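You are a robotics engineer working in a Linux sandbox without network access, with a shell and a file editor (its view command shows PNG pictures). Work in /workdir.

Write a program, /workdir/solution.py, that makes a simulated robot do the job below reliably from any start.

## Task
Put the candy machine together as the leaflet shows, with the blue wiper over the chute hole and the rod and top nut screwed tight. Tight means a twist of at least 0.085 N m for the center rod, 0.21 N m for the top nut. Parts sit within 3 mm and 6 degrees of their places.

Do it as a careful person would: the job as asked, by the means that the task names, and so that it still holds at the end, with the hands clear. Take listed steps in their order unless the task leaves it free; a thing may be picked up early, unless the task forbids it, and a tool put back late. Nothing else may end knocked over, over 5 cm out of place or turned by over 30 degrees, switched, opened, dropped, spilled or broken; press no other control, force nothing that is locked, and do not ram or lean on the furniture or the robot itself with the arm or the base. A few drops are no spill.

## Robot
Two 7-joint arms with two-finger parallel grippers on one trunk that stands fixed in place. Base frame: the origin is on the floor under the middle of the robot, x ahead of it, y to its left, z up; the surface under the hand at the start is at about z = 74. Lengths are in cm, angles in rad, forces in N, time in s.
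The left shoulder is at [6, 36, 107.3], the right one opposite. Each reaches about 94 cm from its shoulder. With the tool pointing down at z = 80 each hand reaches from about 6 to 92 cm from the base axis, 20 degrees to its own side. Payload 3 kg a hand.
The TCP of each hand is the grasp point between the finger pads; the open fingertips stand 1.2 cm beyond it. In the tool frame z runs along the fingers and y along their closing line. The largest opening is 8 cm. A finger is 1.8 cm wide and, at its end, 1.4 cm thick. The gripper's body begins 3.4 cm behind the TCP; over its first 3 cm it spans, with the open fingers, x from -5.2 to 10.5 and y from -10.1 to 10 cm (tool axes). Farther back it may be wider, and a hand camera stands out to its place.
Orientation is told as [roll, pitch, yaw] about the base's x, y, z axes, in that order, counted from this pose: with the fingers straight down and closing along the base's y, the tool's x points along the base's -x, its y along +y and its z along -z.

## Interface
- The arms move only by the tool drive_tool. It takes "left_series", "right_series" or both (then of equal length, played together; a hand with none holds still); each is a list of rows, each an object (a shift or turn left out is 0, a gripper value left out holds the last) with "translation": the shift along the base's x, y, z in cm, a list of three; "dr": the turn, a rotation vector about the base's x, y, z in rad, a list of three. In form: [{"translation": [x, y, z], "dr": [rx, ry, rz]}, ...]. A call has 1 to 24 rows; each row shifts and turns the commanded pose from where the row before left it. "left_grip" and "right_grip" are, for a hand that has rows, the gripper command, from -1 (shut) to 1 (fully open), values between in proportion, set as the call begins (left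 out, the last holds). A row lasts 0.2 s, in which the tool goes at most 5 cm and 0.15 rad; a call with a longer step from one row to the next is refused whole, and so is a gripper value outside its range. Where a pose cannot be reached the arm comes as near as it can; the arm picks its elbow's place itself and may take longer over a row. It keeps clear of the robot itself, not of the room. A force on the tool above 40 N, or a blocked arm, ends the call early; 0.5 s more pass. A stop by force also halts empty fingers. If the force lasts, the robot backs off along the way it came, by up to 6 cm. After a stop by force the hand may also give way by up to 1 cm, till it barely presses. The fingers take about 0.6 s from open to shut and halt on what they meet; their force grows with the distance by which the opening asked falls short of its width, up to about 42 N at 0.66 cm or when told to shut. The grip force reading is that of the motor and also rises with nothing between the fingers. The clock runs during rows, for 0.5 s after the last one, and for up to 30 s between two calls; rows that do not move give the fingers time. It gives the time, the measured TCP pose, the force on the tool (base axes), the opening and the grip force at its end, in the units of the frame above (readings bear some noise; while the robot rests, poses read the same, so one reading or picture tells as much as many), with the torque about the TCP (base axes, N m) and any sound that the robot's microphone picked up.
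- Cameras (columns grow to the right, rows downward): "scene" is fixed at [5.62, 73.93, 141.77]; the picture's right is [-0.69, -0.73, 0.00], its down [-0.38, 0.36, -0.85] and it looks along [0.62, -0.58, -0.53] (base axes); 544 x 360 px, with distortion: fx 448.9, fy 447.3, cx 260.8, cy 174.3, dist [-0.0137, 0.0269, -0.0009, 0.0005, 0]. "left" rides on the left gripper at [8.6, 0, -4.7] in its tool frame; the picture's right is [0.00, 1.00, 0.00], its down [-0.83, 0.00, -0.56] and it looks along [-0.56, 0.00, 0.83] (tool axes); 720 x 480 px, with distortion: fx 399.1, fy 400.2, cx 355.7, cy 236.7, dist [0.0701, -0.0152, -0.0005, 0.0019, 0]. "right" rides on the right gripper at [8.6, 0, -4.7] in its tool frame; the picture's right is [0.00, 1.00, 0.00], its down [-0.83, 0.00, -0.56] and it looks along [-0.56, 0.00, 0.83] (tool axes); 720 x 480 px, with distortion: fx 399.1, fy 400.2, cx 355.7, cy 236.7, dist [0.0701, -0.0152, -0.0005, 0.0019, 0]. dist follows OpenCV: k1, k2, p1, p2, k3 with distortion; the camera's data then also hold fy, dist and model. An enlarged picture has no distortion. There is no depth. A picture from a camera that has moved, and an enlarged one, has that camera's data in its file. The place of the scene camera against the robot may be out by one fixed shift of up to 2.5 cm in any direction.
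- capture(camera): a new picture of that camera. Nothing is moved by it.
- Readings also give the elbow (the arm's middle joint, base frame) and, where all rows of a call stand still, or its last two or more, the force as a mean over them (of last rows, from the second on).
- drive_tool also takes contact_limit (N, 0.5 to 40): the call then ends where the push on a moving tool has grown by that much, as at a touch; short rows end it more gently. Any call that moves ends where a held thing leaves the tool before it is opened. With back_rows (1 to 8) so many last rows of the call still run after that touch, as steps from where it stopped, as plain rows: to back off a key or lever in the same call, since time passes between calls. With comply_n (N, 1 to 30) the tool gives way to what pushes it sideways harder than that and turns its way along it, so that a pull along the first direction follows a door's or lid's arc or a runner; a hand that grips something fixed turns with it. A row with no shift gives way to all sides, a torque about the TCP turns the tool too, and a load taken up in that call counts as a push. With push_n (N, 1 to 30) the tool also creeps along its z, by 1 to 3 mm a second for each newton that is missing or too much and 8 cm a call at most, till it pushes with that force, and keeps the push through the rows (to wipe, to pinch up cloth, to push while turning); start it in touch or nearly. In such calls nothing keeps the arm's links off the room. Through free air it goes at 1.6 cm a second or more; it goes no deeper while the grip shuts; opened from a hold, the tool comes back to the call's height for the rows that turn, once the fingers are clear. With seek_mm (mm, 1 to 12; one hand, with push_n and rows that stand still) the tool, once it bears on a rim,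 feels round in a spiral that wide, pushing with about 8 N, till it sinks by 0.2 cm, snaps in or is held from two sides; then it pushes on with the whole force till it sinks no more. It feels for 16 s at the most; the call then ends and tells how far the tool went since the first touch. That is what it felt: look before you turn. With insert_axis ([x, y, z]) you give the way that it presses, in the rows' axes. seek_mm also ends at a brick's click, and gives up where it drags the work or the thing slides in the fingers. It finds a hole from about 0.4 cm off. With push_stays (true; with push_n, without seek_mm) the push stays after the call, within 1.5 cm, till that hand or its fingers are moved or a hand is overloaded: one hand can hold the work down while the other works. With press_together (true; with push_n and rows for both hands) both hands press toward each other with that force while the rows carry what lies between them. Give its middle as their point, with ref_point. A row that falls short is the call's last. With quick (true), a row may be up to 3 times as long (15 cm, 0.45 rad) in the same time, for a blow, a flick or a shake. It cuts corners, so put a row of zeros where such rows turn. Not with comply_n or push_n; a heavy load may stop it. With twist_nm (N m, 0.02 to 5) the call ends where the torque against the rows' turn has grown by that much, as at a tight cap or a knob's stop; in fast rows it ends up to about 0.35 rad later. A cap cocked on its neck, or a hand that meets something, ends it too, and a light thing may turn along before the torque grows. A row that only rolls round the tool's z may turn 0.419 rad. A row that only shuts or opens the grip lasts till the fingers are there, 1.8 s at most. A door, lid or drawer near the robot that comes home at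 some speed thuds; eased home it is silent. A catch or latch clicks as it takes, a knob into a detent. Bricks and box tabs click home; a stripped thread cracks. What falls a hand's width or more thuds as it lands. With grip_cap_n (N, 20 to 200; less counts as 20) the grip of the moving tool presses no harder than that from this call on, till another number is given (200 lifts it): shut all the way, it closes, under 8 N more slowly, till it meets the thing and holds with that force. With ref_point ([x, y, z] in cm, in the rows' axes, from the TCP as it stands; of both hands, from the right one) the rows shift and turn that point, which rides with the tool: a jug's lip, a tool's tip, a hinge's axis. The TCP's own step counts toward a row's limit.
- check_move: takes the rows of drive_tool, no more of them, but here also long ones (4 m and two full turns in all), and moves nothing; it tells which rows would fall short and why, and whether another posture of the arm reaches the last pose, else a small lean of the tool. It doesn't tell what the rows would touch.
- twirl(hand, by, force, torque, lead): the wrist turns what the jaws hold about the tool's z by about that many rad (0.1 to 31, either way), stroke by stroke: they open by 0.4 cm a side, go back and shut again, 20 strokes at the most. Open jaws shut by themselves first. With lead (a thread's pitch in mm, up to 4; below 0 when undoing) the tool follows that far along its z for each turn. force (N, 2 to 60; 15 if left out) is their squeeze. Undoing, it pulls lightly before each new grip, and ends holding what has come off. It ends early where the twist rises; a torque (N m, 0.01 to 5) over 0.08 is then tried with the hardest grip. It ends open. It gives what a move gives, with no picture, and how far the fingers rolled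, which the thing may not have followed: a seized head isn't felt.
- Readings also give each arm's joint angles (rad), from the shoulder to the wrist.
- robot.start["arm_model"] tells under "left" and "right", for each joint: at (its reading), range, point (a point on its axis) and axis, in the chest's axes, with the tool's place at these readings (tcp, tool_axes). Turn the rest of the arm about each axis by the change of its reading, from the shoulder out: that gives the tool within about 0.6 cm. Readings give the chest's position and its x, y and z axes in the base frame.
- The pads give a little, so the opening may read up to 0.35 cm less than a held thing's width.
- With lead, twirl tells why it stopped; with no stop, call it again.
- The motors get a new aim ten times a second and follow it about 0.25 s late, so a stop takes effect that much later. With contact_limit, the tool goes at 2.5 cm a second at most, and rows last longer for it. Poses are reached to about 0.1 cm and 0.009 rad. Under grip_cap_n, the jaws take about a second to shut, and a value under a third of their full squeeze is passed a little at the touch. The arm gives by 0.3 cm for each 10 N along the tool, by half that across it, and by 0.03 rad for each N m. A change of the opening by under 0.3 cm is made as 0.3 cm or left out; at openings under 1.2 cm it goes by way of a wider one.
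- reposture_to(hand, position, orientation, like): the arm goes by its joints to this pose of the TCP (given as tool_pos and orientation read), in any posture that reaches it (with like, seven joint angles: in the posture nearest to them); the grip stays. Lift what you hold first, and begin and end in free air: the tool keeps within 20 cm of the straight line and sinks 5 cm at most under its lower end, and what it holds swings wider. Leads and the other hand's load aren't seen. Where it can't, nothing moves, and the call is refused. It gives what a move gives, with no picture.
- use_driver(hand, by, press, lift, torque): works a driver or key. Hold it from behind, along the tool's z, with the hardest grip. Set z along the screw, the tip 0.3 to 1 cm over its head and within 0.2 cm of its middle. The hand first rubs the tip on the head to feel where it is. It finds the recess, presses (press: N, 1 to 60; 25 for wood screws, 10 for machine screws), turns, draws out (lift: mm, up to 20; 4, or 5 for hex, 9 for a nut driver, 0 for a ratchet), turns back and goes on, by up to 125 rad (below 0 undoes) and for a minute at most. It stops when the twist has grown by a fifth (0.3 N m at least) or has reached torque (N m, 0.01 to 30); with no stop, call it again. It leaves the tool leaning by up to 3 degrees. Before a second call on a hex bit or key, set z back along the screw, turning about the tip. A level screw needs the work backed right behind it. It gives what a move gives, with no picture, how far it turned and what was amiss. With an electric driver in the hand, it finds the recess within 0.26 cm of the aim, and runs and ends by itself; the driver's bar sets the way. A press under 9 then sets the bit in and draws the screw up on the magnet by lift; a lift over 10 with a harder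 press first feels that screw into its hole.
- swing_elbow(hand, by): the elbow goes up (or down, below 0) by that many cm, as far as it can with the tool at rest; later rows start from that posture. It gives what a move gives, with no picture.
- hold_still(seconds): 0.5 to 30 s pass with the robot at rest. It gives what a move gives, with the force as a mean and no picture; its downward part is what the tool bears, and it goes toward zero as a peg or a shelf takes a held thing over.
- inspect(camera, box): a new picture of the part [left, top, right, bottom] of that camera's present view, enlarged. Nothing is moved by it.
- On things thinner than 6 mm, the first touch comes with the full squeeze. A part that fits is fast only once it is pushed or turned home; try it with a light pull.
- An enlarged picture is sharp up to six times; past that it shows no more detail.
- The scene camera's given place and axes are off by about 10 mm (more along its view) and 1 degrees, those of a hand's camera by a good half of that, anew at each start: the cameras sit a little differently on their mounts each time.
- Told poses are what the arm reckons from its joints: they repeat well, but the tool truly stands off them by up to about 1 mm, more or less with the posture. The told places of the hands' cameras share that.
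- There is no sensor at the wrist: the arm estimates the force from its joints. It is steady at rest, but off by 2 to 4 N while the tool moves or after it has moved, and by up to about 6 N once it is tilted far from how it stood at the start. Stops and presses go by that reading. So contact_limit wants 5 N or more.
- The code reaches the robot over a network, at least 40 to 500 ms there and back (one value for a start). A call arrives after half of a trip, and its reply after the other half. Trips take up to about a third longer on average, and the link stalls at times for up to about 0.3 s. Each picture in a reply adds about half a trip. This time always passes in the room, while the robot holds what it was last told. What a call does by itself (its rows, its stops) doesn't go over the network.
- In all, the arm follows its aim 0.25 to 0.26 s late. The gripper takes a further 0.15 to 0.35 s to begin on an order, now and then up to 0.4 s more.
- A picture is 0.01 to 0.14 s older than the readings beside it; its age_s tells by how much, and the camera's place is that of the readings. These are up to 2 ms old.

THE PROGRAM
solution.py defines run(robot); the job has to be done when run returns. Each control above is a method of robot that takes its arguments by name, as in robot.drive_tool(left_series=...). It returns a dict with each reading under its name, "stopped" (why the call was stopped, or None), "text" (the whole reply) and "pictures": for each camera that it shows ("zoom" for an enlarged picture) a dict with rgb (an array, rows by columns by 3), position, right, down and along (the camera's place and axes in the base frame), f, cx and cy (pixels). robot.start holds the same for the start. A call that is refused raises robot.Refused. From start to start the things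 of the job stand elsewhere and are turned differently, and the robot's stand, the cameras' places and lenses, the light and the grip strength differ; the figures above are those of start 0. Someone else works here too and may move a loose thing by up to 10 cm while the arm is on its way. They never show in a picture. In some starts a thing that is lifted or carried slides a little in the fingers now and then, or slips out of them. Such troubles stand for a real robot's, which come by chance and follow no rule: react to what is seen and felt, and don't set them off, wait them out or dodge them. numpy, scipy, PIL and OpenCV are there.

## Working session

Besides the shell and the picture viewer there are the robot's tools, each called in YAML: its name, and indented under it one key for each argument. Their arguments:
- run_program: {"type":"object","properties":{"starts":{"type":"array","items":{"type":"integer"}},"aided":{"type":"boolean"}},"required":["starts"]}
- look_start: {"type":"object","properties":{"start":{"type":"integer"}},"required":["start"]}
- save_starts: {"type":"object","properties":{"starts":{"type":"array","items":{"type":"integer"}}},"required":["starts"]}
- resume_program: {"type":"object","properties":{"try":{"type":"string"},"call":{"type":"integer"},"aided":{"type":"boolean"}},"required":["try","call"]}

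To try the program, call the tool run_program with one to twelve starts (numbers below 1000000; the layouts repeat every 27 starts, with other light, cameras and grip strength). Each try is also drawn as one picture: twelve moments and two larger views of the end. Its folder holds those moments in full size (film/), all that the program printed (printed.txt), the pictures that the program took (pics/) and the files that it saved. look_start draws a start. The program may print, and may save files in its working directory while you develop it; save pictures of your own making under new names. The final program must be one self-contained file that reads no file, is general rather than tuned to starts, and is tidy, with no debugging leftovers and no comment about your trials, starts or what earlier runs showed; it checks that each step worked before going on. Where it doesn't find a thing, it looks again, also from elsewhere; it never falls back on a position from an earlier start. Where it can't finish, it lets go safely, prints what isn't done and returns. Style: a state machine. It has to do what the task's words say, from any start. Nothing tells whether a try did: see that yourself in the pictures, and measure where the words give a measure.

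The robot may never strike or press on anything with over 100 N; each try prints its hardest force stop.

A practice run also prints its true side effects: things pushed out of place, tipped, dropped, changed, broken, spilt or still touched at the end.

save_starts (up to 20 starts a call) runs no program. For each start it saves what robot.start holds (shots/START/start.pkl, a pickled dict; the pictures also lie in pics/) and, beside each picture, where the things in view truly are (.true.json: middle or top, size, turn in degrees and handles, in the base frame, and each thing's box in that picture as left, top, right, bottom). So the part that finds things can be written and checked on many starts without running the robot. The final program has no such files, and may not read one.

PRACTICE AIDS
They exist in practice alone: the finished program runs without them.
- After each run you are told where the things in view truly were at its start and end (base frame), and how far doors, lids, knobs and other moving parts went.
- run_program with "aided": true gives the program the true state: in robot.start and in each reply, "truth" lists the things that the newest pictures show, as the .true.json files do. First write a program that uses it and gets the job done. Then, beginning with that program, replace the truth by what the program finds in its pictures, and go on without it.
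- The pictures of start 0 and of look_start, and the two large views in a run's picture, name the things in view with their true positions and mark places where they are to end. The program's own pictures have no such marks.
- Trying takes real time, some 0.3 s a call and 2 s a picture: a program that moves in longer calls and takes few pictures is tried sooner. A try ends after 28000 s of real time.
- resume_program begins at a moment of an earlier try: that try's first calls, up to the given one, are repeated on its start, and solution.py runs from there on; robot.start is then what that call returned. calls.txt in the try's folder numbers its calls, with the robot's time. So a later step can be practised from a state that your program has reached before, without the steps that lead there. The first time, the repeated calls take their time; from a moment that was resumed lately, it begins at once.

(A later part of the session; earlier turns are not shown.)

```bash
cd /workdir && cat exp/common.py exp/full.py tools/build.sh tools/resume.sh tools/sumlog.py; cat /tmp/ik.py; cat tools/dev.py | head -120
```

```text
import pickle, time, functools, traceback, base64, zlib
np.set_printoptions(precision=3,suppress=True,linewidth=200)
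_n=[0]; LOG=open('log.txt','w'); _depth=[0]; _room=[None]; _calls=[0]; _now=[0.0]; STATE=None
def log(*a): print(*a,file=LOG,flush=True)
class Counting:
    def __init__(s,robot): s._r=robot; s.start=robot.start; s.Refused=robot.Refused
    def __getattr__(s,k):
        f=getattr(s._r,k)
        def w(**a):
            _calls[0]+=1
            try: r=f(**a)
            except s.Refused as e: log('    REFUSED',k,e); raise
            _now[0]=r.get('t',_now[0])
            snd=[l for l in r['text'].split('\n') if 'sound' in l.lower() or 'heard' in l.lower()]
            if snd: log('    SOUND',snd)
            return r
        return w
def keep(name,view,items=(),gamma=0.7):
    im=(255*(view.rgb[:,:,::-1]/255.)**gamma).astype(np.uint8).copy()
    for k,(shape,T) in enumerate(items):
        for u,v in view.project(apply(T,view.sight(shape,T).points)): cv2.circle(im,(int(u*16),int(v*16)),20,[(0,255,0),(255,0,255),(255,255,0),(0,255,255)][k%4],-1,cv2.LINE_AA,4)
    cv2.imwrite(f'k{view.n:03d}_{name}.jpg',im)
def show(T): return f"{T[:3,3].round(3)} lean {np.degrees(lean_of(T)):.1f}@{np.degrees(bearing(T[:3,2])):.0f} yaw {np.degrees(bearing(T[:3,0])):.1f}"
def _name(shape):
    if isinstance(shape,list): shape=shape[-1]
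    if shape is MACHINE: return 'machine'
    if shape is FITTED_ROD: return 'fittedrod'
    for p in _room[0].parts:
        if p.shape is shape: return p.name
    return 'other'
def _vdump(v): return dict(png=cv2.imencode('.png',v.rgb)[1],f=v.f,cx=v.centre[0],cy=v.centre[1],camera=v.camera,**v.info)
def _vload(d,room):
    d=dict(d,rgb=cv2.imdecode(d['png'],1)); sh={p.name:p.shape for p in room.parts}; sh['machine']=MACHINE
    v=View(d,d['camera'],[(fingers_shape(d['width']),d['tool'])]+[(sh[k],T) for k,T in d['screens']])
    v.info={k:d[k] for k in ('wide','tool','width','side','screens','machine','poses','point','n')}; v.n=d['n']
    if d['wide']: v.filled=cv2.morphologyEx((v.rgb.sum(-1)>0).astype(np.float32),cv2.MORPH_CLOSE,np.ones((5,5),np.uint8))
    return v
_look=Hand.look
def look(self,point=None,size=None,screens=()):
    v=_look(self,point,size,screens); _n[0]+=1; v.n=_n[0]
    v.info=dict(wide=point is None,tool=self.measured,width=self.width,side=self.side,n=v.n,
        screens=[(_name(s),T) for s,T in screens],machine=_room[0].machine,poses={p.name:p.pose for p in _room[0].parts},point=point)
    pickle.dump(_vdump(v),open(f'v{v.n:03d}.pkl','wb'))
    return v
Hand.look=look
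def _fitlog(fn,isrec=False):
    @functools.wraps(fn)
    def w(*a,**k):
        _depth[0]+=1; t=time.process_time()
        try: fit=fn(*a,**k)
        finally: _depth[0]-=1
        if _depth[0]==0:
            shapes,guess,views=(a[1].shape,None,a[3]) if isrec else a[:3]
            if hasattr(views[0],'n'):
                d='' if guess is None or np.ndim(guess)!=2 else f'd {(fit.pose-guess)[:3,3].round(3)} r {np.degrees(turn_of(fit.pose@inverse(guess))).round(1)}'
                log(f'  {fn.__name__} {_name(shapes)} v{[v.n for v in views]} s={fit.support:.2f} {show(fit.pose)} {d} ({time.process_time()-t:.1f}s)')
                pickle.dump(dict(name=_name(shapes),fn=fn.__name__,guess=a[2] if isrec else guess,fit=fit.pose,support=fit.support,views=[v.n for v in views]),open(f'f{views[-1].n:03d}_{fn.__name__}.pkl','wb'))
                for s,v in paired(shapes,views): keep(_name(s),v,[(s,fit.pose)])
        return fit
    return w
refine=_fitlog(refine); search=_fitlog(search); recognise=_fitlog(recognise,True); _ras=recognise_at_seat
def recognise_at_seat(room,part,views): return _fitlog(lambda r,p,x,v:_ras(r,p,v),True)(room,part,None,views)
search_among=_fitlog(search_among)
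_drive=Hand.drive; _own=Hand.own_move
def _state(h): return f"c{_calls[0]} t={h.reply['t']:.0f} at {h.measured[:3,3].round(2)} w={h.width:.2f} g={h.reply[h.side+'_grip_force']:.0f} F={h.force.round(1)} M={h.torque.round(2)} e={h.outward*(h.elbow-h.shoulder)[1]:.0f}"
def drive(self,path,**k):
    r=_drive(self,path,**k)
    extra=[l for l in self.reply['text'].split('\n') if l and not l.startswith(('left','right','chest','t:','stopped'))]
    log(f'    {self.side[0]} drive{len(path)} {" ".join(f"{a}={b}" for a,b in k.items())} {_state(self)} off {(self.measured-path[-1])[:3,3].round(2)}',('STOP '+r if r else '')[:160].replace('the force on the tool changed by as much as was asked','TOUCH').split('; the commanded')[0],extra or '') if len(path) else 0
    return r
def own_move(self,control,**k):
    r=_own(self,control,**k); log(f'    {self.side[0]} {control} {k} {_state(self)} stopped={r["stopped"]} |',[l for l in r['text'].split('\n') if not l.startswith(('left','right','chest','t:'))]); return r
Hand.drive=drive; Hand.own_move=own_move
def _steplog(cls,name):
    fn=getattr(cls,name)
    def w(self,*a,**k):
        log(' >',name,*[x.name for x in a if isinstance(x,Part)])
        r=fn(self,*a,**k)
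        if name=='sight_seated': log('  SEAT',a[1].name,np.round(self.room.seat_error(a[1]),3))
        return r
    setattr(cls,name,w)
for _c in (Crew,Worker):
    for _m in list(vars(_c)):
        if callable(vars(_c)[_m]) and _m not in ('__init__','other','free_hands','wide_view','home','park','go','go_to_best','face','put_machine','close_views','sight_load','sight_machine','tool_over','clasp','stroke','look_at_machine'): _steplog(_c,_m)
_stroke=Worker.stroke
def stroke(self,hand,part,path,*a,**k):
    r=_stroke(self,hand,part,path,*a,**k); log(f'  TWIST {part.name} {len(path)-1} {r:.2f}'); return r
Worker.stroke=stroke
_go=Crew.go
def go(self,hand,target):
    r=_go(self,hand,target); ly=lean_and_yaw(target)
    log(f'    {hand.side[0]} go {r} {target[:3,3].round(1)} lean {np.degrees(norm(ly[0])):.0f} yaw {np.degrees(ly[1]):.0f} off {norm((hand.measured-target)[:3,3]):.2f} swing {np.degrees(hand.elbow_swing()):.0f} j={hand.joints.round(1)}'); return r
Crew.go=go
_cal=Hand.calibrate
def calibrate(self):
    s=_cal(self); log('  cal',self.side,round(s,2),self.mount[:3,3]); return s
Hand.calibrate=calibrate
def _plain(x,job):
    if isinstance(x,Part): return ('@part',x.name)
    if isinstance(x,Hand): return ('@hand',x.side)
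    if isinstance(x,View): return ('@view',x.n)
    if isinstance(x,Solid): return ('@solid',vars(x))
    if isinstance(x,State): return ('@state',x.name)
    if isinstance(x,Counter): return ('@counter',[(_plain(k,job),v) for k,v in x.items()])
    if isinstance(x,Option): return ('@option',[_plain(y,job) for y in x])
    if type(x) in (list,tuple): return type(x)(_plain(y,job) for y in x)
    return x
def _rich(x,job,views):
    if type(x) is tuple and x and isinstance(x[0],str) and x[0].startswith('@'):
        k,v=x
        if k=='@part': return job.room.part(v)
        if k=='@hand': return job.worker.hands[v=='right']
        if k=='@view': return _vload(views[v],job.room)
        if k=='@state': return State[v]
        if k=='@counter': return Counter({_rich(a,job,views):b for a,b in v})
        if k=='@option': return Option(*[_rich(y,job,views) for y in v])
        if k=='@solid': s=Solid.__new__(Solid); vars(s).update(v); return s
    if type(x) in (list,tuple): return type(x)(_rich(y,job,views) for y in x)
    return x
_SKIP=('model','robot','worker','room','hands','parts','reply','shape','patch','grip','thread','under','drums','stops','gate','name','turns')
def _objs(job): return [job,job.worker,job.room,*job.worker.hands,*job.room.parts]
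def save_state(job,state):
    S=dict(state=state,calls=_calls[0],n=_n[0],objs=[{k:_plain(v,job) for k,v in vars(o).items() if k not in _SKIP} for o in _objs(job)],views=[v.n for v in job.worker.overview])
    pickle.dump(S,open(f's{_calls[0]:04d}_{state.lower()}_{job.part.name if job.part else ""}.state','wb'))
def _statelog(name):
    fn=getattr(Job,name)
    def w(self):
        _room[0]=self.room; save_state(self,name.upper())
        log(f'== {name.upper()} {self.part.name if self.part else ""} call {_calls[0]} t={_now[0]:.0f}')
        try: return fn(self)
        except (Trouble,self.robot.Refused) as e: log('!! TROUBLE',e); raise
        except Exception: log(traceback.format_exc()); raise
    setattr(Job,name,w)
for _s in State:
    if _s is not State.END: _statelog(_s.name.lower())
def resume(robot):
    r=robot.hold_still(seconds=0.5)
    S=min(pickle.loads(zlib.decompress(base64.b64decode(STATE))),key=lambda S:sum(norm(o['measured'][:3,3]-r[o['side']+'_tool_pos']) for o in S['objs'][3:5]))
    robot.start=S['start']; job=Job(robot); _room[0]=job.room
    for o,d in zip(_objs(job),S['objs']): vars(o).update({k:_rich(v,job,S['views']) for k,v in d.items()})
    _calls[0]=S['calls']+1; _n[0]=S['n']
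    for h in job.worker.hands: h.note(r)
    return job,State[S['state']]
def run(robot):
    robot=Counting(robot)
    if STATE is None:
        s=robot.start; pickle.dump({k:v for k,v in s.items() if k not in('pictures','truth')}|dict(pictures={c:{k:v for k,v in p.items() if k!='rgb'} for c,p in s['pictures'].items()}),open('start.state','wb'))
        Job(robot).run()
    else:
        job,state=resume(robot); pickle.dump(robot.start,open('start.state','wb')); job.run(state)
    log('END t',_now[0],'calls',_calls[0])
#!/bin/bash
# build.sh [experiment.py] : solution.py from src (without z_*.py if an experiment is given)
cd /workdir
if [ -n "$1" ]; then cat $(ls src/*.py) exp/common.py "$1" > solution.py; else cat src/*.py > solution.py; fi
python -m py_compile solution.py && wc -l solution.py
#!/bin/bash
# resume.sh exp/X.py runs/R/sNNNN_x.state ... : solution.py that goes on from that state (the one whose hand poses match)
cd /workdir; tools/build.sh $1; shift
python - "$@" >> solution.py <<'PY'
import pickle,sys,os,zlib,base64,glob
A=[]
for f in sys.argv[1:]:
    d=os.path.dirname(f); S=pickle.load(open(f,'rb')); S['start']=pickle.load(open(d+'/start.state','rb'))
    def find(n):
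        c=[d+f'/v{n:03d}.pkl']+sorted(glob.glob(f'runs/*_{d.split("_")[-1]}/v{n:03d}.pkl'))[::-1]
        return pickle.load(open(next(x for x in c if os.path.exists(x)),'rb'))
    S['views']={n:find(n) for n in S['views']}; A.append(S); print(d,'resume call',S['calls'],file=sys.stderr)
print("STATE='%s'"%base64.b64encode(zlib.compress(pickle.dumps(A))).decode())
PY
ls -la solution.py
import sys,re,glob
for run in sorted(glob.glob(f'/workdir/runs/{sys.argv[1]}_*'),key=lambda r:int(r.split('start')[-1])):
    n=int(run.split('start')[-1]); out=[]; tw=[]
    try: L=open(run+'/log.txt').read().split('\n')
    except FileNotFoundError: print(n,'no log'); continue
    st=''; seats=[]; sw=0; odd=[]
    for l in L:
        if l.startswith('=='): st=' '.join(l.split()[1:5]).replace(' call ','@')
        if l.startswith('!!') or 'SOUND' in l or 'REFUSED' in l or 'Traceback' in l: out.append(f'   [{st}] {l.strip()[:150]}')
        if 'STOP' in l and 'TOUCH' not in l and 'torque grew' not in l: out.append(f'   [{st}] '+l[l.index('STOP'):][:120])
        if l.startswith(('== BRING','== FIND','== SET')): odd.append(st)
        if l.startswith('  SEAT'): v=[float(x) for x in l.split('[')[1].strip(']').split()]; seats.append(f'{l.split()[1][:3]} {v[0]:.2f}/{v[1]:.2f}/{v[2]*57.3:.0f}')
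        if l.startswith('  TWIST'):
            _,p,k,t=l.split()
            if not tw or tw[-1][0]!=p: tw.append([p])
            tw[-1].append(('|' if k!='1' else '')+str(round(float(t)*100)))
        m=re.search(r'swing (\d+) j',l)
        if m: sw=max(sw,int(m[1]))
    print(f'{n} (L{n%27})',[l for l in L if l.startswith('END')],'swing',sw,' '.join(odd[:6]))
    if 's' in sys.argv[2:]: print('   ',' '.join(seats))
    if 't' in sys.argv[2:]:
        for t in tw: print('   ',' '.join(t))
    print('\n'.join(out[:8])) if out else 0
from dev import *
import re
def fk(model,chest,q):
    T=np.eye(4); pts=[]; ax=[]
    for p,a,q0,qi in zip(model['point'],model['axis'],model['at'],q):
        pts.append(apply(T,p)+chest); ax.append(T[:3,:3]@unit(np.array(a)))
        T=T@pose(p)@pose(rotation=turn(unit(np.array(a))*(qi-q0)))@pose(-np.array(p))
    tool=pose(chest)@T@pose(model['tcp'],np.array(model['tool_axes']).T)
    return np.array(pts),np.array(ax),tool
def track(m,ch,q,path,W=np.ones(7),k=0,q0=None):
    out=[]
    for T in path:
        for it in range(3):
            P,A,tool=fk(m,ch,q)
            J=np.r_[np.cross(A,tool[:3,3]-P).T/100,A.T]
            e=np.r_[(T-tool)[:3,3]/100,turn_of(T@inverse(tool))]
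            Ji=W[:,None]*np.linalg.pinv(J*W)
            q=q+Ji@e
            if k and it==0: q=q+(np.eye(7)-Ji@J)@(k*(q0-q))
        out.append(q)
    return np.array(out)
if __name__=='__main__':
  cases=[]
  for n in (27,29,30,31,35,40,46,53):
    run=f'/workdir/runs/022_start{n}'
    job=job_at(sorted(glob.glob(run+'/s*_*.state'))[2]); st=job.robot.start; ch=np.array(st['chest position']); room=job.room
    last={}
    for l in open(run+'/log.txt'):
        if l.startswith('== CHOOSE'): break
        if 'swing_elbow' in l: last.pop(l.split()[0],None); last['skip']=1
        g=re.match(r'\s+(.) go True \[(.*?)\] lean (\d+) yaw (\S+).*j=\[(.*)\]',l)
        if g:
            side=g[1]; hand=job.worker.hands[side=='r']; m=st['arm_model'][hand.side]
            q=np.array(g[5].split(),float); T=fk(m,ch,q)[2]; T[:3,3]=np.array(g[2].split(),float)
            q=track(m,ch,q,[T])[0]
            if side in last and not last.pop('skip',0):
                q0,T0=last[side]; hand.pose=T0; c=plan_route(hand,room,T)
                if c:
                    path=[X for a,b in itertools.pairwise([T0,*c]) if not np.allclose(a,b) for X in hand.way(a,b)]
                    path and cases.append((m,ch,q0,path,q))
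            last[side]=q,T
  pickle.dump(cases,open('/tmp/ikcases.pkl','wb'))
  print(len(cases))
  for k in (0,0.01,0.03,0.06):
    E=np.array([track(m,ch,q0,path,k=k,q0=np.array(m['at']))[-1]-q for m,ch,q0,path,q in cases])
    print(k,np.sqrt((E**2).mean(0)),abs(E).max(0))
import glob, pickle, sys, time
sys.path.insert(0,'/workdir/tools')
for _f in sorted(glob.glob('/workdir/src/*.py')): exec(compile(open(_f).read(),_f,'exec'))
from sheet import sheet
np.set_printoptions(precision=3,suppress=True,linewidth=200)
def load(f): return pickle.load(open(f,'rb'))
def draw(view,items,gamma=0.7):
    im=(255*(view.rgb[:,:,::-1]/255.)**gamma).astype(np.uint8).copy()
    for k,(shape,T) in enumerate(items):
        for u,v in view.project(apply(T,view.sight(shape,T).points)): cv2.circle(im,(int(u*16),int(v*16)),22,[(0,255,0),(255,0,255),(255,255,0),(0,255,255)][k%4],-1,cv2.LINE_AA,4)
    return im
def shapefit(make,p0,groups,reaches=(0.3,0.15,0.08,0.05,0.04),fixed=(),slack=(0.1,0.002),poseprior=(1,1,1,1,1,1),verbose=True):
    """groups: list of [T, [views], (extra args)]; each view gets its own small slack"""
    names=[k for k in p0 if k not in fixed]; p=dict(p0)
    Ts=[g[0].copy() for g in groups]; V=[(gi,v) for gi,g in enumerate(groups) for v in g[1]]
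    D=[np.zeros(6) for _ in V]
    from scipy.spatial import cKDTree
    for reach in reaches:
        mk=lambda q,v:(make(q,v.width) if hasattr(v,'width') and make.__code__.co_argcount>1 else make(q))
        M=[]; cache={}
        for vi,(gi,v) in enumerate(V):
            key=getattr(v,'width',0) if make.__code__.co_argcount>1 else 0
            if key not in cache: cache[key]=(mk(p,v),[mk({**p,k:p[k]+1e-4},v) for k in names])
            sh,ds=cache[key]
            T=nudged(Ts[gi],D[vi],sh.middle); s=v.sight(sh,T)
            if not len(s.points): continue
            eye=apply(inverse(T),v.eye); allp=sh.edges(eye)[0]; idx=cKDTree(allp).query(s.points)[1]
            dP=[]
            for d in ds:
                q=d.edges(eye)[0]
                dP.append((q[idx]-allp[idx])/1e-4 if len(q)==len(allp) else (q[cKDTree(q).query(s.points)[1]]-s.points)/1e-4*0)
            W=apply(T,s.points); px,n=picture_normals(v,W,s.tangents@T[:3,:3].T)
            span=max(3,reach*v.scale(apply(T,sh.middle))); off,st=v.edges_near(px,n,span)
            sl=np.stack([((v.project(W+1e-3*d)-px)*n).sum(1) for d in np.eye(3)],1)/1e-3
            Jp=np.c_[sl,np.cross(W-apply(T,sh.middle),sl)]
            J=np.zeros((len(W),len(names)+6*len(Ts)+6*len(V)))
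            for i in range(len(names)): J[:,i]=(dP[i]@T[:3,:3].T*sl).sum(1)
            o=len(names); J[:,o+6*gi:o+6*gi+6]=Jp; o+=6*len(Ts); J[:,o+6*vi:o+6*vi+6]=Jp
            M.append((J,off,st,span))
        x=np.zeros(M[0][0].shape[1])
        pr=np.r_[np.full(len(names),1/0.3),np.tile(1/np.array(poseprior,float),len(Ts)),np.tile(np.r_[[1/slack[0]]*3,[1/slack[1]]*3]*3,len(V))]
        x0=np.r_[np.zeros(len(x)-6*len(V)),-np.concatenate(D)]
        for w in (0.7,0.5,0.35,0.25,0.18,0.18):
            A=[np.diag(pr)];b=[pr*x0]
            for J,off,st,span in M:
                g=off-(J@x)[:,None]; ww=st/(1+(g/(w*span))**2)**2; k=np.arange(len(g)),ww.argmax(1); ww=np.sqrt(ww[k])/(w*span)
                A.append(J*ww[:,None]); b.append(off[k]*ww)
            A=np.concatenate(A); x=np.linalg.lstsq(A,np.concatenate(b),rcond=None)[0]
        for i,k in enumerate(names): p[k]+=x[i]
        o=len(names)
        for gi in range(len(Ts)): Ts[gi]=nudged(Ts[gi],x[o+6*gi:o+6*gi+6],sh.middle)
        o+=6*len(Ts)
        for vi in range(len(V)): D[vi]=D[vi]+x[o+6*vi:o+6*vi+6]
    sd=np.sqrt(np.diag(np.linalg.inv(A.T@A)))
    if verbose: print(' '.join(f'{k}={p[k]:.3f}({sd[i]:.3f})' for i,k in enumerate(names)))
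    return p,Ts,[(v,mk(p,v),nudged(Ts[gi],D[vi],sh.middle)) for vi,(gi,v) in enumerate(V)],np.array(D)
MOUNT0=NOMINAL_MOUNT
from truth import truth
NAMES=dict(gear='drive gear',wheel='portion wheel',wiper='wiper',rod='center rod',globe='globe',lid='globe lid',nut='top nut',dish='catch dish')
class FakeRobot:
    def __init__(s,n): s.start=load(f'/workdir/shots/{n}/start.pkl')
def true_room(n):
    T=truth(n); room=Room()
    b=T.get('candy machine base',dict(centre=[70.8,5.2,80.5],yaw=-90)); yaw=rad(b['yaw']-90)
    room.machine=pose(np.r_[b['centre'][:2],74]-3.2*heading(yaw))@spin(yaw)
    room.frame=room.machine
    L=T.get('candy machine leaflet'); y=apply(inverse(room.machine),L['centre'])[1] if L else 0; room.bounds=(-31,22,-55,65)
    room.put_leaflet(room.machine@pose([-10.9,y,0]),21.3 if L else 24)
    for p in room.parts:
        t=T[NAMES[p.name]]; p.pose=pose(np.array(t['centre'])-p.shape.middle)@spin(rad(t['yaw']))
        if p.name=='wiper': p.pose=p.pose@spin(-np.pi/2)@pose([-1.55,0,0])
    return room
def sview(f):
    d=load(f); v=View(d,d['camera'],[(fingers_shape(d['width']),d['tool']),(MACHINE,d['machine'])]); v.d=d
    v.filled=cv2.morphologyEx((v.rgb.sum(-1)>0).astype(np.float32),cv2.MORPH_CLOSE,np.ones((5,5),np.uint8)); return v
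def vload(run,n):
    d=load(f'{run}/v{n:03d}.pkl'); d['rgb']=cv2.imdecode(d['png'],1); room=Room(); sh={p.name:p.shape for p in room.parts}; sh['machine']=MACHINE
    v=View(d,d['camera'],[(fingers_shape(d['width']),d['tool'])]+[(sh[k],T) for k,T in d['screens']]); v.d=d
    if d['wide']: v.filled=cv2.morphologyEx((v.rgb.sum(-1)>0).astype(np.float32),cv2.MORPH_CLOSE,np.ones((5,5),np.uint8))
    return v
def show(T): return f"{T[:3,3].round(3)} lean {np.degrees(lean_of(T)):.1f}@{np.degrees(bearing(T[:3,2])):.0f} yaw {np.degrees(bearing(T[:3,0])):.1f}"
def state_crew(f,n):
    """offline Worker from a saved state; n = layout for the start's data"""
    S=load(f); c=Worker(FakeRobot(n)); room=c.room
    for k,h in enumerate(c.hands): h.mount=S['mounts'][k]; h.shoulder=S['shoulder'][k]; h.pose=h.measured=c.home(h)
    room.machine=S['machine']; room.frame=S.get('frame',S['machine']); room.bounds=S['bounds']
    room.leaflet=[block(T,*np.c_[-half,half].ravel()) for T,half in S['leaflet']]
    for p in room.parts: p.pose,p.placed,p.seat=S['parts'][p.name]
    for h,(name,hold) in zip(c.hands,S.get('loads',[(None,None)]*2)): h.load=name and room.part(name); h.hold=hold
    return c
def job_at(f):
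    """offline Job from a state file of the new common.py"""
    import os, types
    src=open('/workdir/exp/common.py').read(); g=globals()
    if '_rich' not in g:
        for name in ('_vload','_rich','_objs'):
            import re
            m=re.search(r'^def %s\(.*?(?=^\S)'%name,src,re.S|re.M); exec(m.group(0),g)
    d=os.path.dirname(f); S=load(f); R=types.SimpleNamespace(start=load(d+'/start.state'),Refused=KeyError); job=Job(R)
    def find(n): return load(next(x for x in [d+f'/v{n:03d}.pkl']+sorted(glob.glob(f'/workdir/runs/*_{d.split("_")[-1]}/v{n:03d}.pkl'))[::-1] if os.path.exists(x)))
    views={n:find(n) for n in S['views']}
    for o,dd in zip(_objs(job),S['objs']): vars(o).update({k:_rich(v,job,views) for k,v in dd.items()})
    return job
```

```bash
cd /workdir && tools/build.sh exp/full.py && cp -r src src_023
```

```text
2268 solution.py
```

run_program:
  starts: [54,76,56,62]

```text
start 54: the program ran to its end; ended at 1314 s after 849 calls; force stops 0; side effects: none; picture: runs/023_start54/film.png
truly, at the start (base frame, cm): drive gear middle [59.2, -18.5, 76.3], turned -175.0 degrees; portion wheel middle [67.2, -5.4, 76.1], turned 81.0 degrees; wiper middle [67.3, -31.2, 75.8], turned -75.0 degrees; globe middle [73.5, 50.7, 80.5], turned 146.0 degrees; globe lid middle [73.6, 23.8, 75.7], turned 106.0 degrees; catch dish middle [60.3, 25.9, 75.9], turned -144.0 degrees; center rod middle [74.1, -28.4, 80.3], turned 2.0 degrees; top nut middle [80.1, 0.3, 75.1], turned 89.0 degrees; candy machine base middle [70.8, 10.2, 80.5], turned -90.0 degrees; candy machine handle middle [74.0, 3.4, 78.1], turned to -720.0 degrees (shut -720.0, open 720.0); globe board middle [67.5, 38.5, 74.4], turned -92.0 degrees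; candy machine leaflet middle [93.8, 14.1, 87.3], turned -91.0 degrees; wheel board middle [68.6, -17.6, 75.1], turned -88.0 degrees
truly, at the end (base frame, cm): portion wheel middle [74.1, 10.2, 83.0], turned -91.0 degrees; wiper middle [72.4, 10.3, 85.1], turned -93.0 degrees; globe middle [74.0, 10.2, 89.2], turned 33.0 degrees; globe lid middle [74.0, 10.3, 95.0], turned -43.0 degrees; catch dish middle [64.6, 10.3, 76.0], turned -175.0 degrees; center rod middle [74.0, 10.2, 91.5], turned 133.0 degrees; top nut middle [74.0, 10.2, 96.9], turned -102.0 degrees; globe board middle [67.5, 38.5, 74.4], turned -92.0 degrees
truly, parts that move: candy machine handle turns from -720 (shut) to 720 (open) degrees: -720 at the start, -720 to -713.1 on the way, -713.1 at the end
check: the wheel is 0.13 cm beside its seat, -0.03 cm above it and 14 degrees off
bring_out: the nut is no longer where it was

start 76: the program ran to its end; ended at 1452 s after 932 calls; force stops 0; side effects: none; picture: runs/023_start76/film.png
truly, at the start (base frame, cm): drive gear middle [63.8, -23.8, 76.1], turned -7.0 degrees; portion wheel middle [76.6, -18.5, 76.1], turned 129.0 degrees; wiper middle [63.5, -41.0, 75.5], turned 121.0 degrees; globe middle [71.8, 37.8, 80.5], turned 51.0 degrees; globe lid middle [82.5, 18.6, 75.7], turned 21.0 degrees; catch dish middle [66.7, 18.1, 75.7], turned 158.0 degrees; center rod middle [79.8, -37.3, 80.3], turned 0.0 degrees; top nut middle [86.8, -45.8, 75.1], turned 82.0 degrees; wheel board middle [74.8, -26.3, 75.1], turned -90.0 degrees; candy machine base middle [75.8, 0.2, 80.5], turned -90.0 degrees; candy machine handle middle [79.0, -6.6, 78.1], turned to -720.0 degrees (shut -720.0, open 720.0)
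truly, at the end (base frame, cm): portion wheel middle [79.0, 0.1, 83.0], turned -90.0 degrees; wiper middle [77.5, 0.1, 85.1], turned -90.0 degrees; globe middle [79.0, 0.2, 89.2], turned -95.0 degrees; globe lid middle [79.0, 0.1, 95.0], turned -59.0 degrees; catch dish middle [69.6, 0.2, 76.0], turned -26.0 degrees
truly, parts that move: candy machine handle turns from -720 (shut) to 720 (open) degrees: -720 at the start, -720 to -720 on the way, -720 at the end
pick: the globe is no longer where it was

start 56: the program ran to its end; ended at 1628 s after 832 calls; force stops 0; side effects: none; picture: runs/023_start56/film.png
truly, at the start (base frame, cm): drive gear middle [81.4, -18.1, 75.9], turned -108.0 degrees; portion wheel middle [58.2, -5.0, 75.9], turned 99.0 degrees; wiper middle [67.6, -27.1, 75.8], turned -19.0 degrees; globe middle [76.2, 49.1, 80.5], turned 115.0 degrees; globe lid middle [75.7, 28.7, 75.7], turned 142.0 degrees; catch dish middle [61.6, 30.9, 75.9], turned -98.0 degrees; center rod middle [74.8, -27.3, 80.3], turned 0.0 degrees; top nut middle [84.2, -1.5, 75.1], turned 101.0 degrees; candy machine base middle [70.8, 10.2, 80.5], turned -90.0 degrees; candy machine handle middle [74.0, 3.4, 78.1], turned to -720.0 degrees (shut -720.0, open 720.0); wheel board middle [69.8, -16.3, 75.1], turned -90.0 degrees; globe board middle [68.8, 41.0, 74.4], turned -94.0 degrees
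truly, at the end (base frame, cm): portion wheel middle [74.0, 10.1, 83.0], turned -91.0 degrees; wiper middle [72.5, 10.1, 85.1], turned -89.0 degrees; globe middle [74.0, 10.1, 89.2], turned 131.0 degrees; globe lid middle [74.1, 10.1, 95.0], turned -9.0 degrees; catch dish middle [64.7, 10.3, 76.0], turned 45.0 degrees; center rod middle [74.0, 10.1, 91.5], turned 123.0 degrees; top nut middle [74.0, 10.1, 96.9], turned 71.0 degrees; globe board middle [68.8, 41.0, 74.4], turned -94.0 degrees
truly, parts that move: candy machine handle turns from -720 (shut) to 720 (open) degrees: -720 at the start, -720 to -720 on the way, -720 at the end

start 62: the program ran to its end; ended at 1415 s after 789 calls; force stops 0; side effects: none; picture: runs/023_start62/film.png
truly, at the start (base frame, cm): drive gear middle [76.9, -28.2, 76.3], turned -137.0 degrees; portion wheel middle [78.5, -14.1, 76.1], turned 177.0 degrees; wiper middle [64.9, -37.0, 75.8], turned -17.0 degrees; globe middle [72.6, 47.9, 80.5], turned 94.0 degrees; globe lid middle [81.0, 22.0, 75.7], turned 61.0 degrees; catch dish middle [69.1, 23.4, 75.9], turned -20.0 degrees; center rod middle [79.0, -34.1, 80.3], turned 2.0 degrees; top nut middle [86.2, -33.6, 75.1], turned -86.0 degrees; candy machine base middle [75.8, 5.2, 80.5], turned -90.0 degrees; candy machine handle middle [79.0, -1.6, 78.1], turned to -720.0 degrees (shut -720.0, open 720.0); wheel board middle [73.6, -23.3, 75.1], turned -88.0 degrees
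truly, at the end (base frame, cm): portion wheel middle [79.0, 5.1, 83.0], turned -90.0 degrees; wiper middle [77.5, 5.0, 85.1], turned -91.0 degrees; globe middle [79.0, 5.0, 89.2], turned -40.0 degrees; globe lid middle [79.0, 5.0, 95.0], turned 87.0 degrees; catch dish middle [69.6, 5.2, 76.0], turned 124.0 degrees; center rod middle [79.0, 5.0, 91.5], turned 135.0 degrees; top nut middle [79.0, 5.0, 96.9], turned -106.0 degrees
truly, parts that move: candy machine handle turns from -720 (shut) to 720 (open) degrees: -720 at the start, -720 to -720 on the way, -720 at the end
```

```bash
cd /workdir && python tools/sumlog.py 023 s t; grep -c swing_elbow runs/023_*/log.txt; grep -h swing_elbow runs/023_*/log.txt | cut -c1-260 | head -20; for r in runs/023_*; do echo $r; grep -o ' e=-\?[0-9]*' $r/log.txt | sort -t= -k2 -n | tail -1; done
```

```text
54 (L0) ['END t 1314.4 calls 849'] swing 19 FIND wheel@227 BRING_OUT nut@490 FIND nut@513
    gea 0.07/-0.03/0 whe 0.13/-0.03/14 whe 0.14/-0.03/2 wip 0.01/-0.01/0 rod 0.02/0.59/0 rod 0.02/-0.04/0 glo 0.12/-0.17/3 lid 0.04/-0.01/0 nut 0.19/0.52/0 nut 0.05/0.03/0 dis 0.07/0.05/0
    rod |-1 |-4 |-1 |2 |-6 |0 0 -1 2 -1 |-8 |1 |-4 |1 -2 0 -1 -2 |-1 -2 0 -1 2 |-12 28 19 13 5
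    nut |1 |-4 |-2 |-3 |3 |-1 |0 |-3 |-2 -4 -3 -2 1 |-3 -4 0 0 -2 |6 15 15 15 17 |-10 3 -1 29 24
   [FIT wheel@187] STOP stopped in row 2 (left hand): it sank and bears again, or is held from two sides ['the left tool went since the fir
   [CHECK wheel@207] !! TROUBLE the wheel is 0.13 cm beside its seat, -0.03 cm above it and 14 degrees off
   [FIT wheel@253] STOP stopped in row 2 (left hand): it sank and bears again, or is held from two sides ['the left tool went since the fir
   [BRING_OUT nut@490] !! TROUBLE the nut is no longer where it was
56 (L2) ['END t 1627.4 calls 832'] swing 19 BRING_OUT nut@450 SET_DOWN nut@486 FIND nut@523
    gea 0.06/-0.02/0 whe 0.07/-0.03/0 wip 0.08/-0.02/1 rod 0.08/0.69/0 rod 0.02/-0.03/0 glo 0.09/-0.10/0 lid 0.07/0.01/0 nut 0.06/0.62/0 nut 0.03/0.04/0 dis 0.10/0.03/0
    rod |2 |1 0 -2 0 0 |1 0 3 0 1 |2 |1 -3 -2 -3 -1 |-4 |4 -2 -2 1 1 |3 |-6 |-3 |-2 |1 -2 -2 1 2 |-3 4 21 20 13
    nut |0 |1 |-2 |4 |1 |2 |-6 |-1 |-1 |-3 |-2 1 -5 4 4 |-21 27 24 11 3
62 (L8) ['END t 1414.5 calls 789'] swing 20 
    gea 0.06/-0.01/1 whe 0.07/-0.03/0 wip 0.02/-0.01/3 rod 0.01/0.67/0 rod 0.07/0.05/0 glo 0.01/-0.10/3 lid 0.07/0.04/0 nut 0.03/0.62/0 nut 0.04/0.06/0 dis 0.08/0.05/0
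    rod |0 |5 |0 |1 1 0 0 -1 |1 -2 1 -1 -1 |1 |-1 |-1 |0 -2 -1 0 -1 |2 -2 0 -1 -1 |-7 |1 -3 -1 -1 -1 |-3 |1 |4 |2 -3 -2 -2 2 |-10 23 16 24 21
    nut |3 |-1 |-3 |1 |2 |3 |-2 |-1 |1 |-1 |-2 |-3 |4 |0 |-2 |-4 |-3 |5 |-2 -1 -3 7 0 |3 0 0 -1 3 |5 19 33 18 33
   [FIT gear@142] STOP stopped in row 2 (right hand): it sank and bears again, or is held from two sides ['the right tool went since the f
76 (L22) ['END t 1451.9 calls 932'] swing 33 BRING_OUT nut@488 SET_DOWN nut@522 FIND nut@546 FIND globe@587
    gea 0.03/-0.02/0 whe 0.03/-0.02/0 wip 0.06/-0.02/2 rod 0.05/0.66/0 rod 0.08/-0.02/1 glo 0.17/-0.07/3 lid 0.09/-0.06/0 nut 0.03/0.66/0 nut 0.02/0.01/0 dis 0.05/0.05/0
    rod |-3 |-6 -3 -4 -15 -3 |-1 -2 -3 1 -3 |0 |-4 |-1 |0 |1 |0 |0 |-1 |-2 |-3 |-1 -1 0 -6 0 |-10 |10 |-1 |-12 |-5 |0 -1 -3 -4 0 |-6 -3 2 2 -3 |-12 18 18 7 21
    nut |-2 0 1 0 2 |3 |-3 |14 |14 |-5 |-4 |0 |0 |8 |-10 |-5 |-37 |-20 |-7 |-3 |-2 |17 |-16 |-5 -1 -3 -2 -6 |3 20 17 14 19 |8 16 11 -4 40
   [PICK globe@568] !! TROUBLE the globe is no longer where it was
runs/023_start54/log.txt:11
runs/023_start56/log.txt:22
runs/023_start62/log.txt:10
runs/023_start76/log.txt:16
    r swing_elbow {'by': 20} c135 t=156 at [ 51.91 -31.37 110.46] w=4.01 g=0 F=[ 0.4 -1.   0.2] M=[ 0.21 -0.02  0.02] e=2 stopped=None | []
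    l swing_elbow {'by': 20} c224 t=296 at [75.42  8.69 95.73] w=5.95 g=0 F=[ 0.4  0.4 -0.4] M=[-0.06  0.15 -0.09] e=-5 stopped=None | []
    l swing_elbow {'by': 20} c256 t=346 at [74.   10.17 93.56] w=3.72 g=30 F=[ 0.4 -0.6 -2. ] M=[ 0.05  0.11 -0.12] e=-4 stopped=None | []
    r swing_elbow {'by': 20} c327 t=447 at [ 75.09 -26.68  88.34] w=3.22 g=0 F=[0.4 0.6 1.3] M=[ 0.1  -0.03 -0.04] e=-10 stopped=None | []
    r swing_elbow {'by': 20} c665 t=997 at [ 56.26 -20.14 109.72] w=4.61 g=0 F=[-0.4 -0.2  1.2] M=[ 0.09 -0.02 -0.06] e=0 stopped=None | []
    r swing_elbow {'by': 20} c667 t=999 at [ 53.22 -27.1  111.05] w=4.61 g=0 F=[-0.2 -0.1  0.4] M=[0.05 0.15 0.02] e=4 stopped=None | []
    r swing_elbow {'by': 20} c669 t=1001 at [ 50.   -33.99 112.28] w=4.61 g=0 F=[0.7 0.1 0.2] M=[0.01 0.06 0.02] e=5 stopped=None | ['the right forearm leant on something, up to 9 N']
    r swing_elbow {'by': 20} c804 t=1256 at [ 50.03 -34.06 112.32] w=7.20 g=0 F=[ 1.  -0.7  1.3] M=[0.15 0.14 0.03] e=5 stopped=None | []
    r swing_elbow {'by': 20} c806 t=1258 at [ 50.9  -26.6  109.36] w=7.20 g=0 F=[-1.2 -0.7  0.3] M=[ 0.09 -0.05 -0.01] e=3 stopped=None | []
    r swing_elbow {'by': 20} c846 t=1311 at [ 52.59 -20.9  105.69] w=7.92 g=0 F=[-0.3  0.6  0.2] M=[-0.05  0.   -0.04] e=2 stopped=None | []
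    r swing_elbow {'by': 20} c848 t=1313 at [ 51.35 -27.49 108.95] w=7.92 g=0 F=[ 0.1 -0.9  0.4] M=[ 0.12  0.02 -0.03] e=1 stopped=None | []
    r swing_elbow {'by': 20} c296 t=521 at [ 50.89 -31.92 111.73] w=3.27 g=0 F=[ 0.4 -0.3 -0.1] M=[ 0.11 -0.06  0.06] e=3 stopped=None | []
    r swing_elbow {'by': 20} c470 t=900 at [ 51.61 -32.29 111.18] w=2.62 g=27 F=[ 0.3 -0.6 -1.1] M=[0.1  0.25 0.1 ] e=3 stopped=None | []
    r swing_elbow {'by': 20} c489 t=938 at [ 51.34 -29.17 110.97] w=3.84 g=0 F=[1.2 0.  1. ] M=[ 0.16  0.21 -0.07] e=3 stopped=None | []
    r swing_elbow {'by': 20} c491 t=941 at [ 50.43 -32.3  111.88] w=3.84 g=0 F=[ 0.9  0.  -0.2] M=[ 0.03  0.18 -0.06] e=4 stopped=None | []
    l swing_elbow {'by': 20} c501 t=964 at [ 54.17  22.26 105.98] w=3.91 g=0 F=[-1.2  2.7  1.1] M=[-0.22 -0.08 -0.08] e=2 stopped=None | []
    l swing_elbow {'by': 20} c503 t=968 at [ 53.02  25.47 107.82] w=3.91 g=0 F=[-0.1  1.5 -0.8] M=[0.   0.18 0.02] e=2 stopped=None | []
    l swing_elbow {'by': 20} c505 t=970 at [ 51.75  28.96 109.57] w=3.91 g=0 F=[-0.5  0.5 -0.1] M=[-0.04  0.1   0.01] e=4 stopped=None | []
    l swing_elbow {'by': 20} c507 t=973 at [ 50.54  32.31 111.45] w=3.91 g=0 F=[ 0.4  2.4 -1.8] M=[-0.11  0.27  0.05] e=6 stopped=None | []
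    r swing_elbow {'by': 20} c517 t=988 at [ 51.52 -30.69 112.12] w=3.84 g=0 F=[ 1.  -0.9  0. ] M=[0.09 0.29 0.2 ] e=3 stopped=None | []
runs/023_start54
 e=7
runs/023_start56
 e=7
runs/023_start62
 e=5
runs/023_start76
 e=8
```

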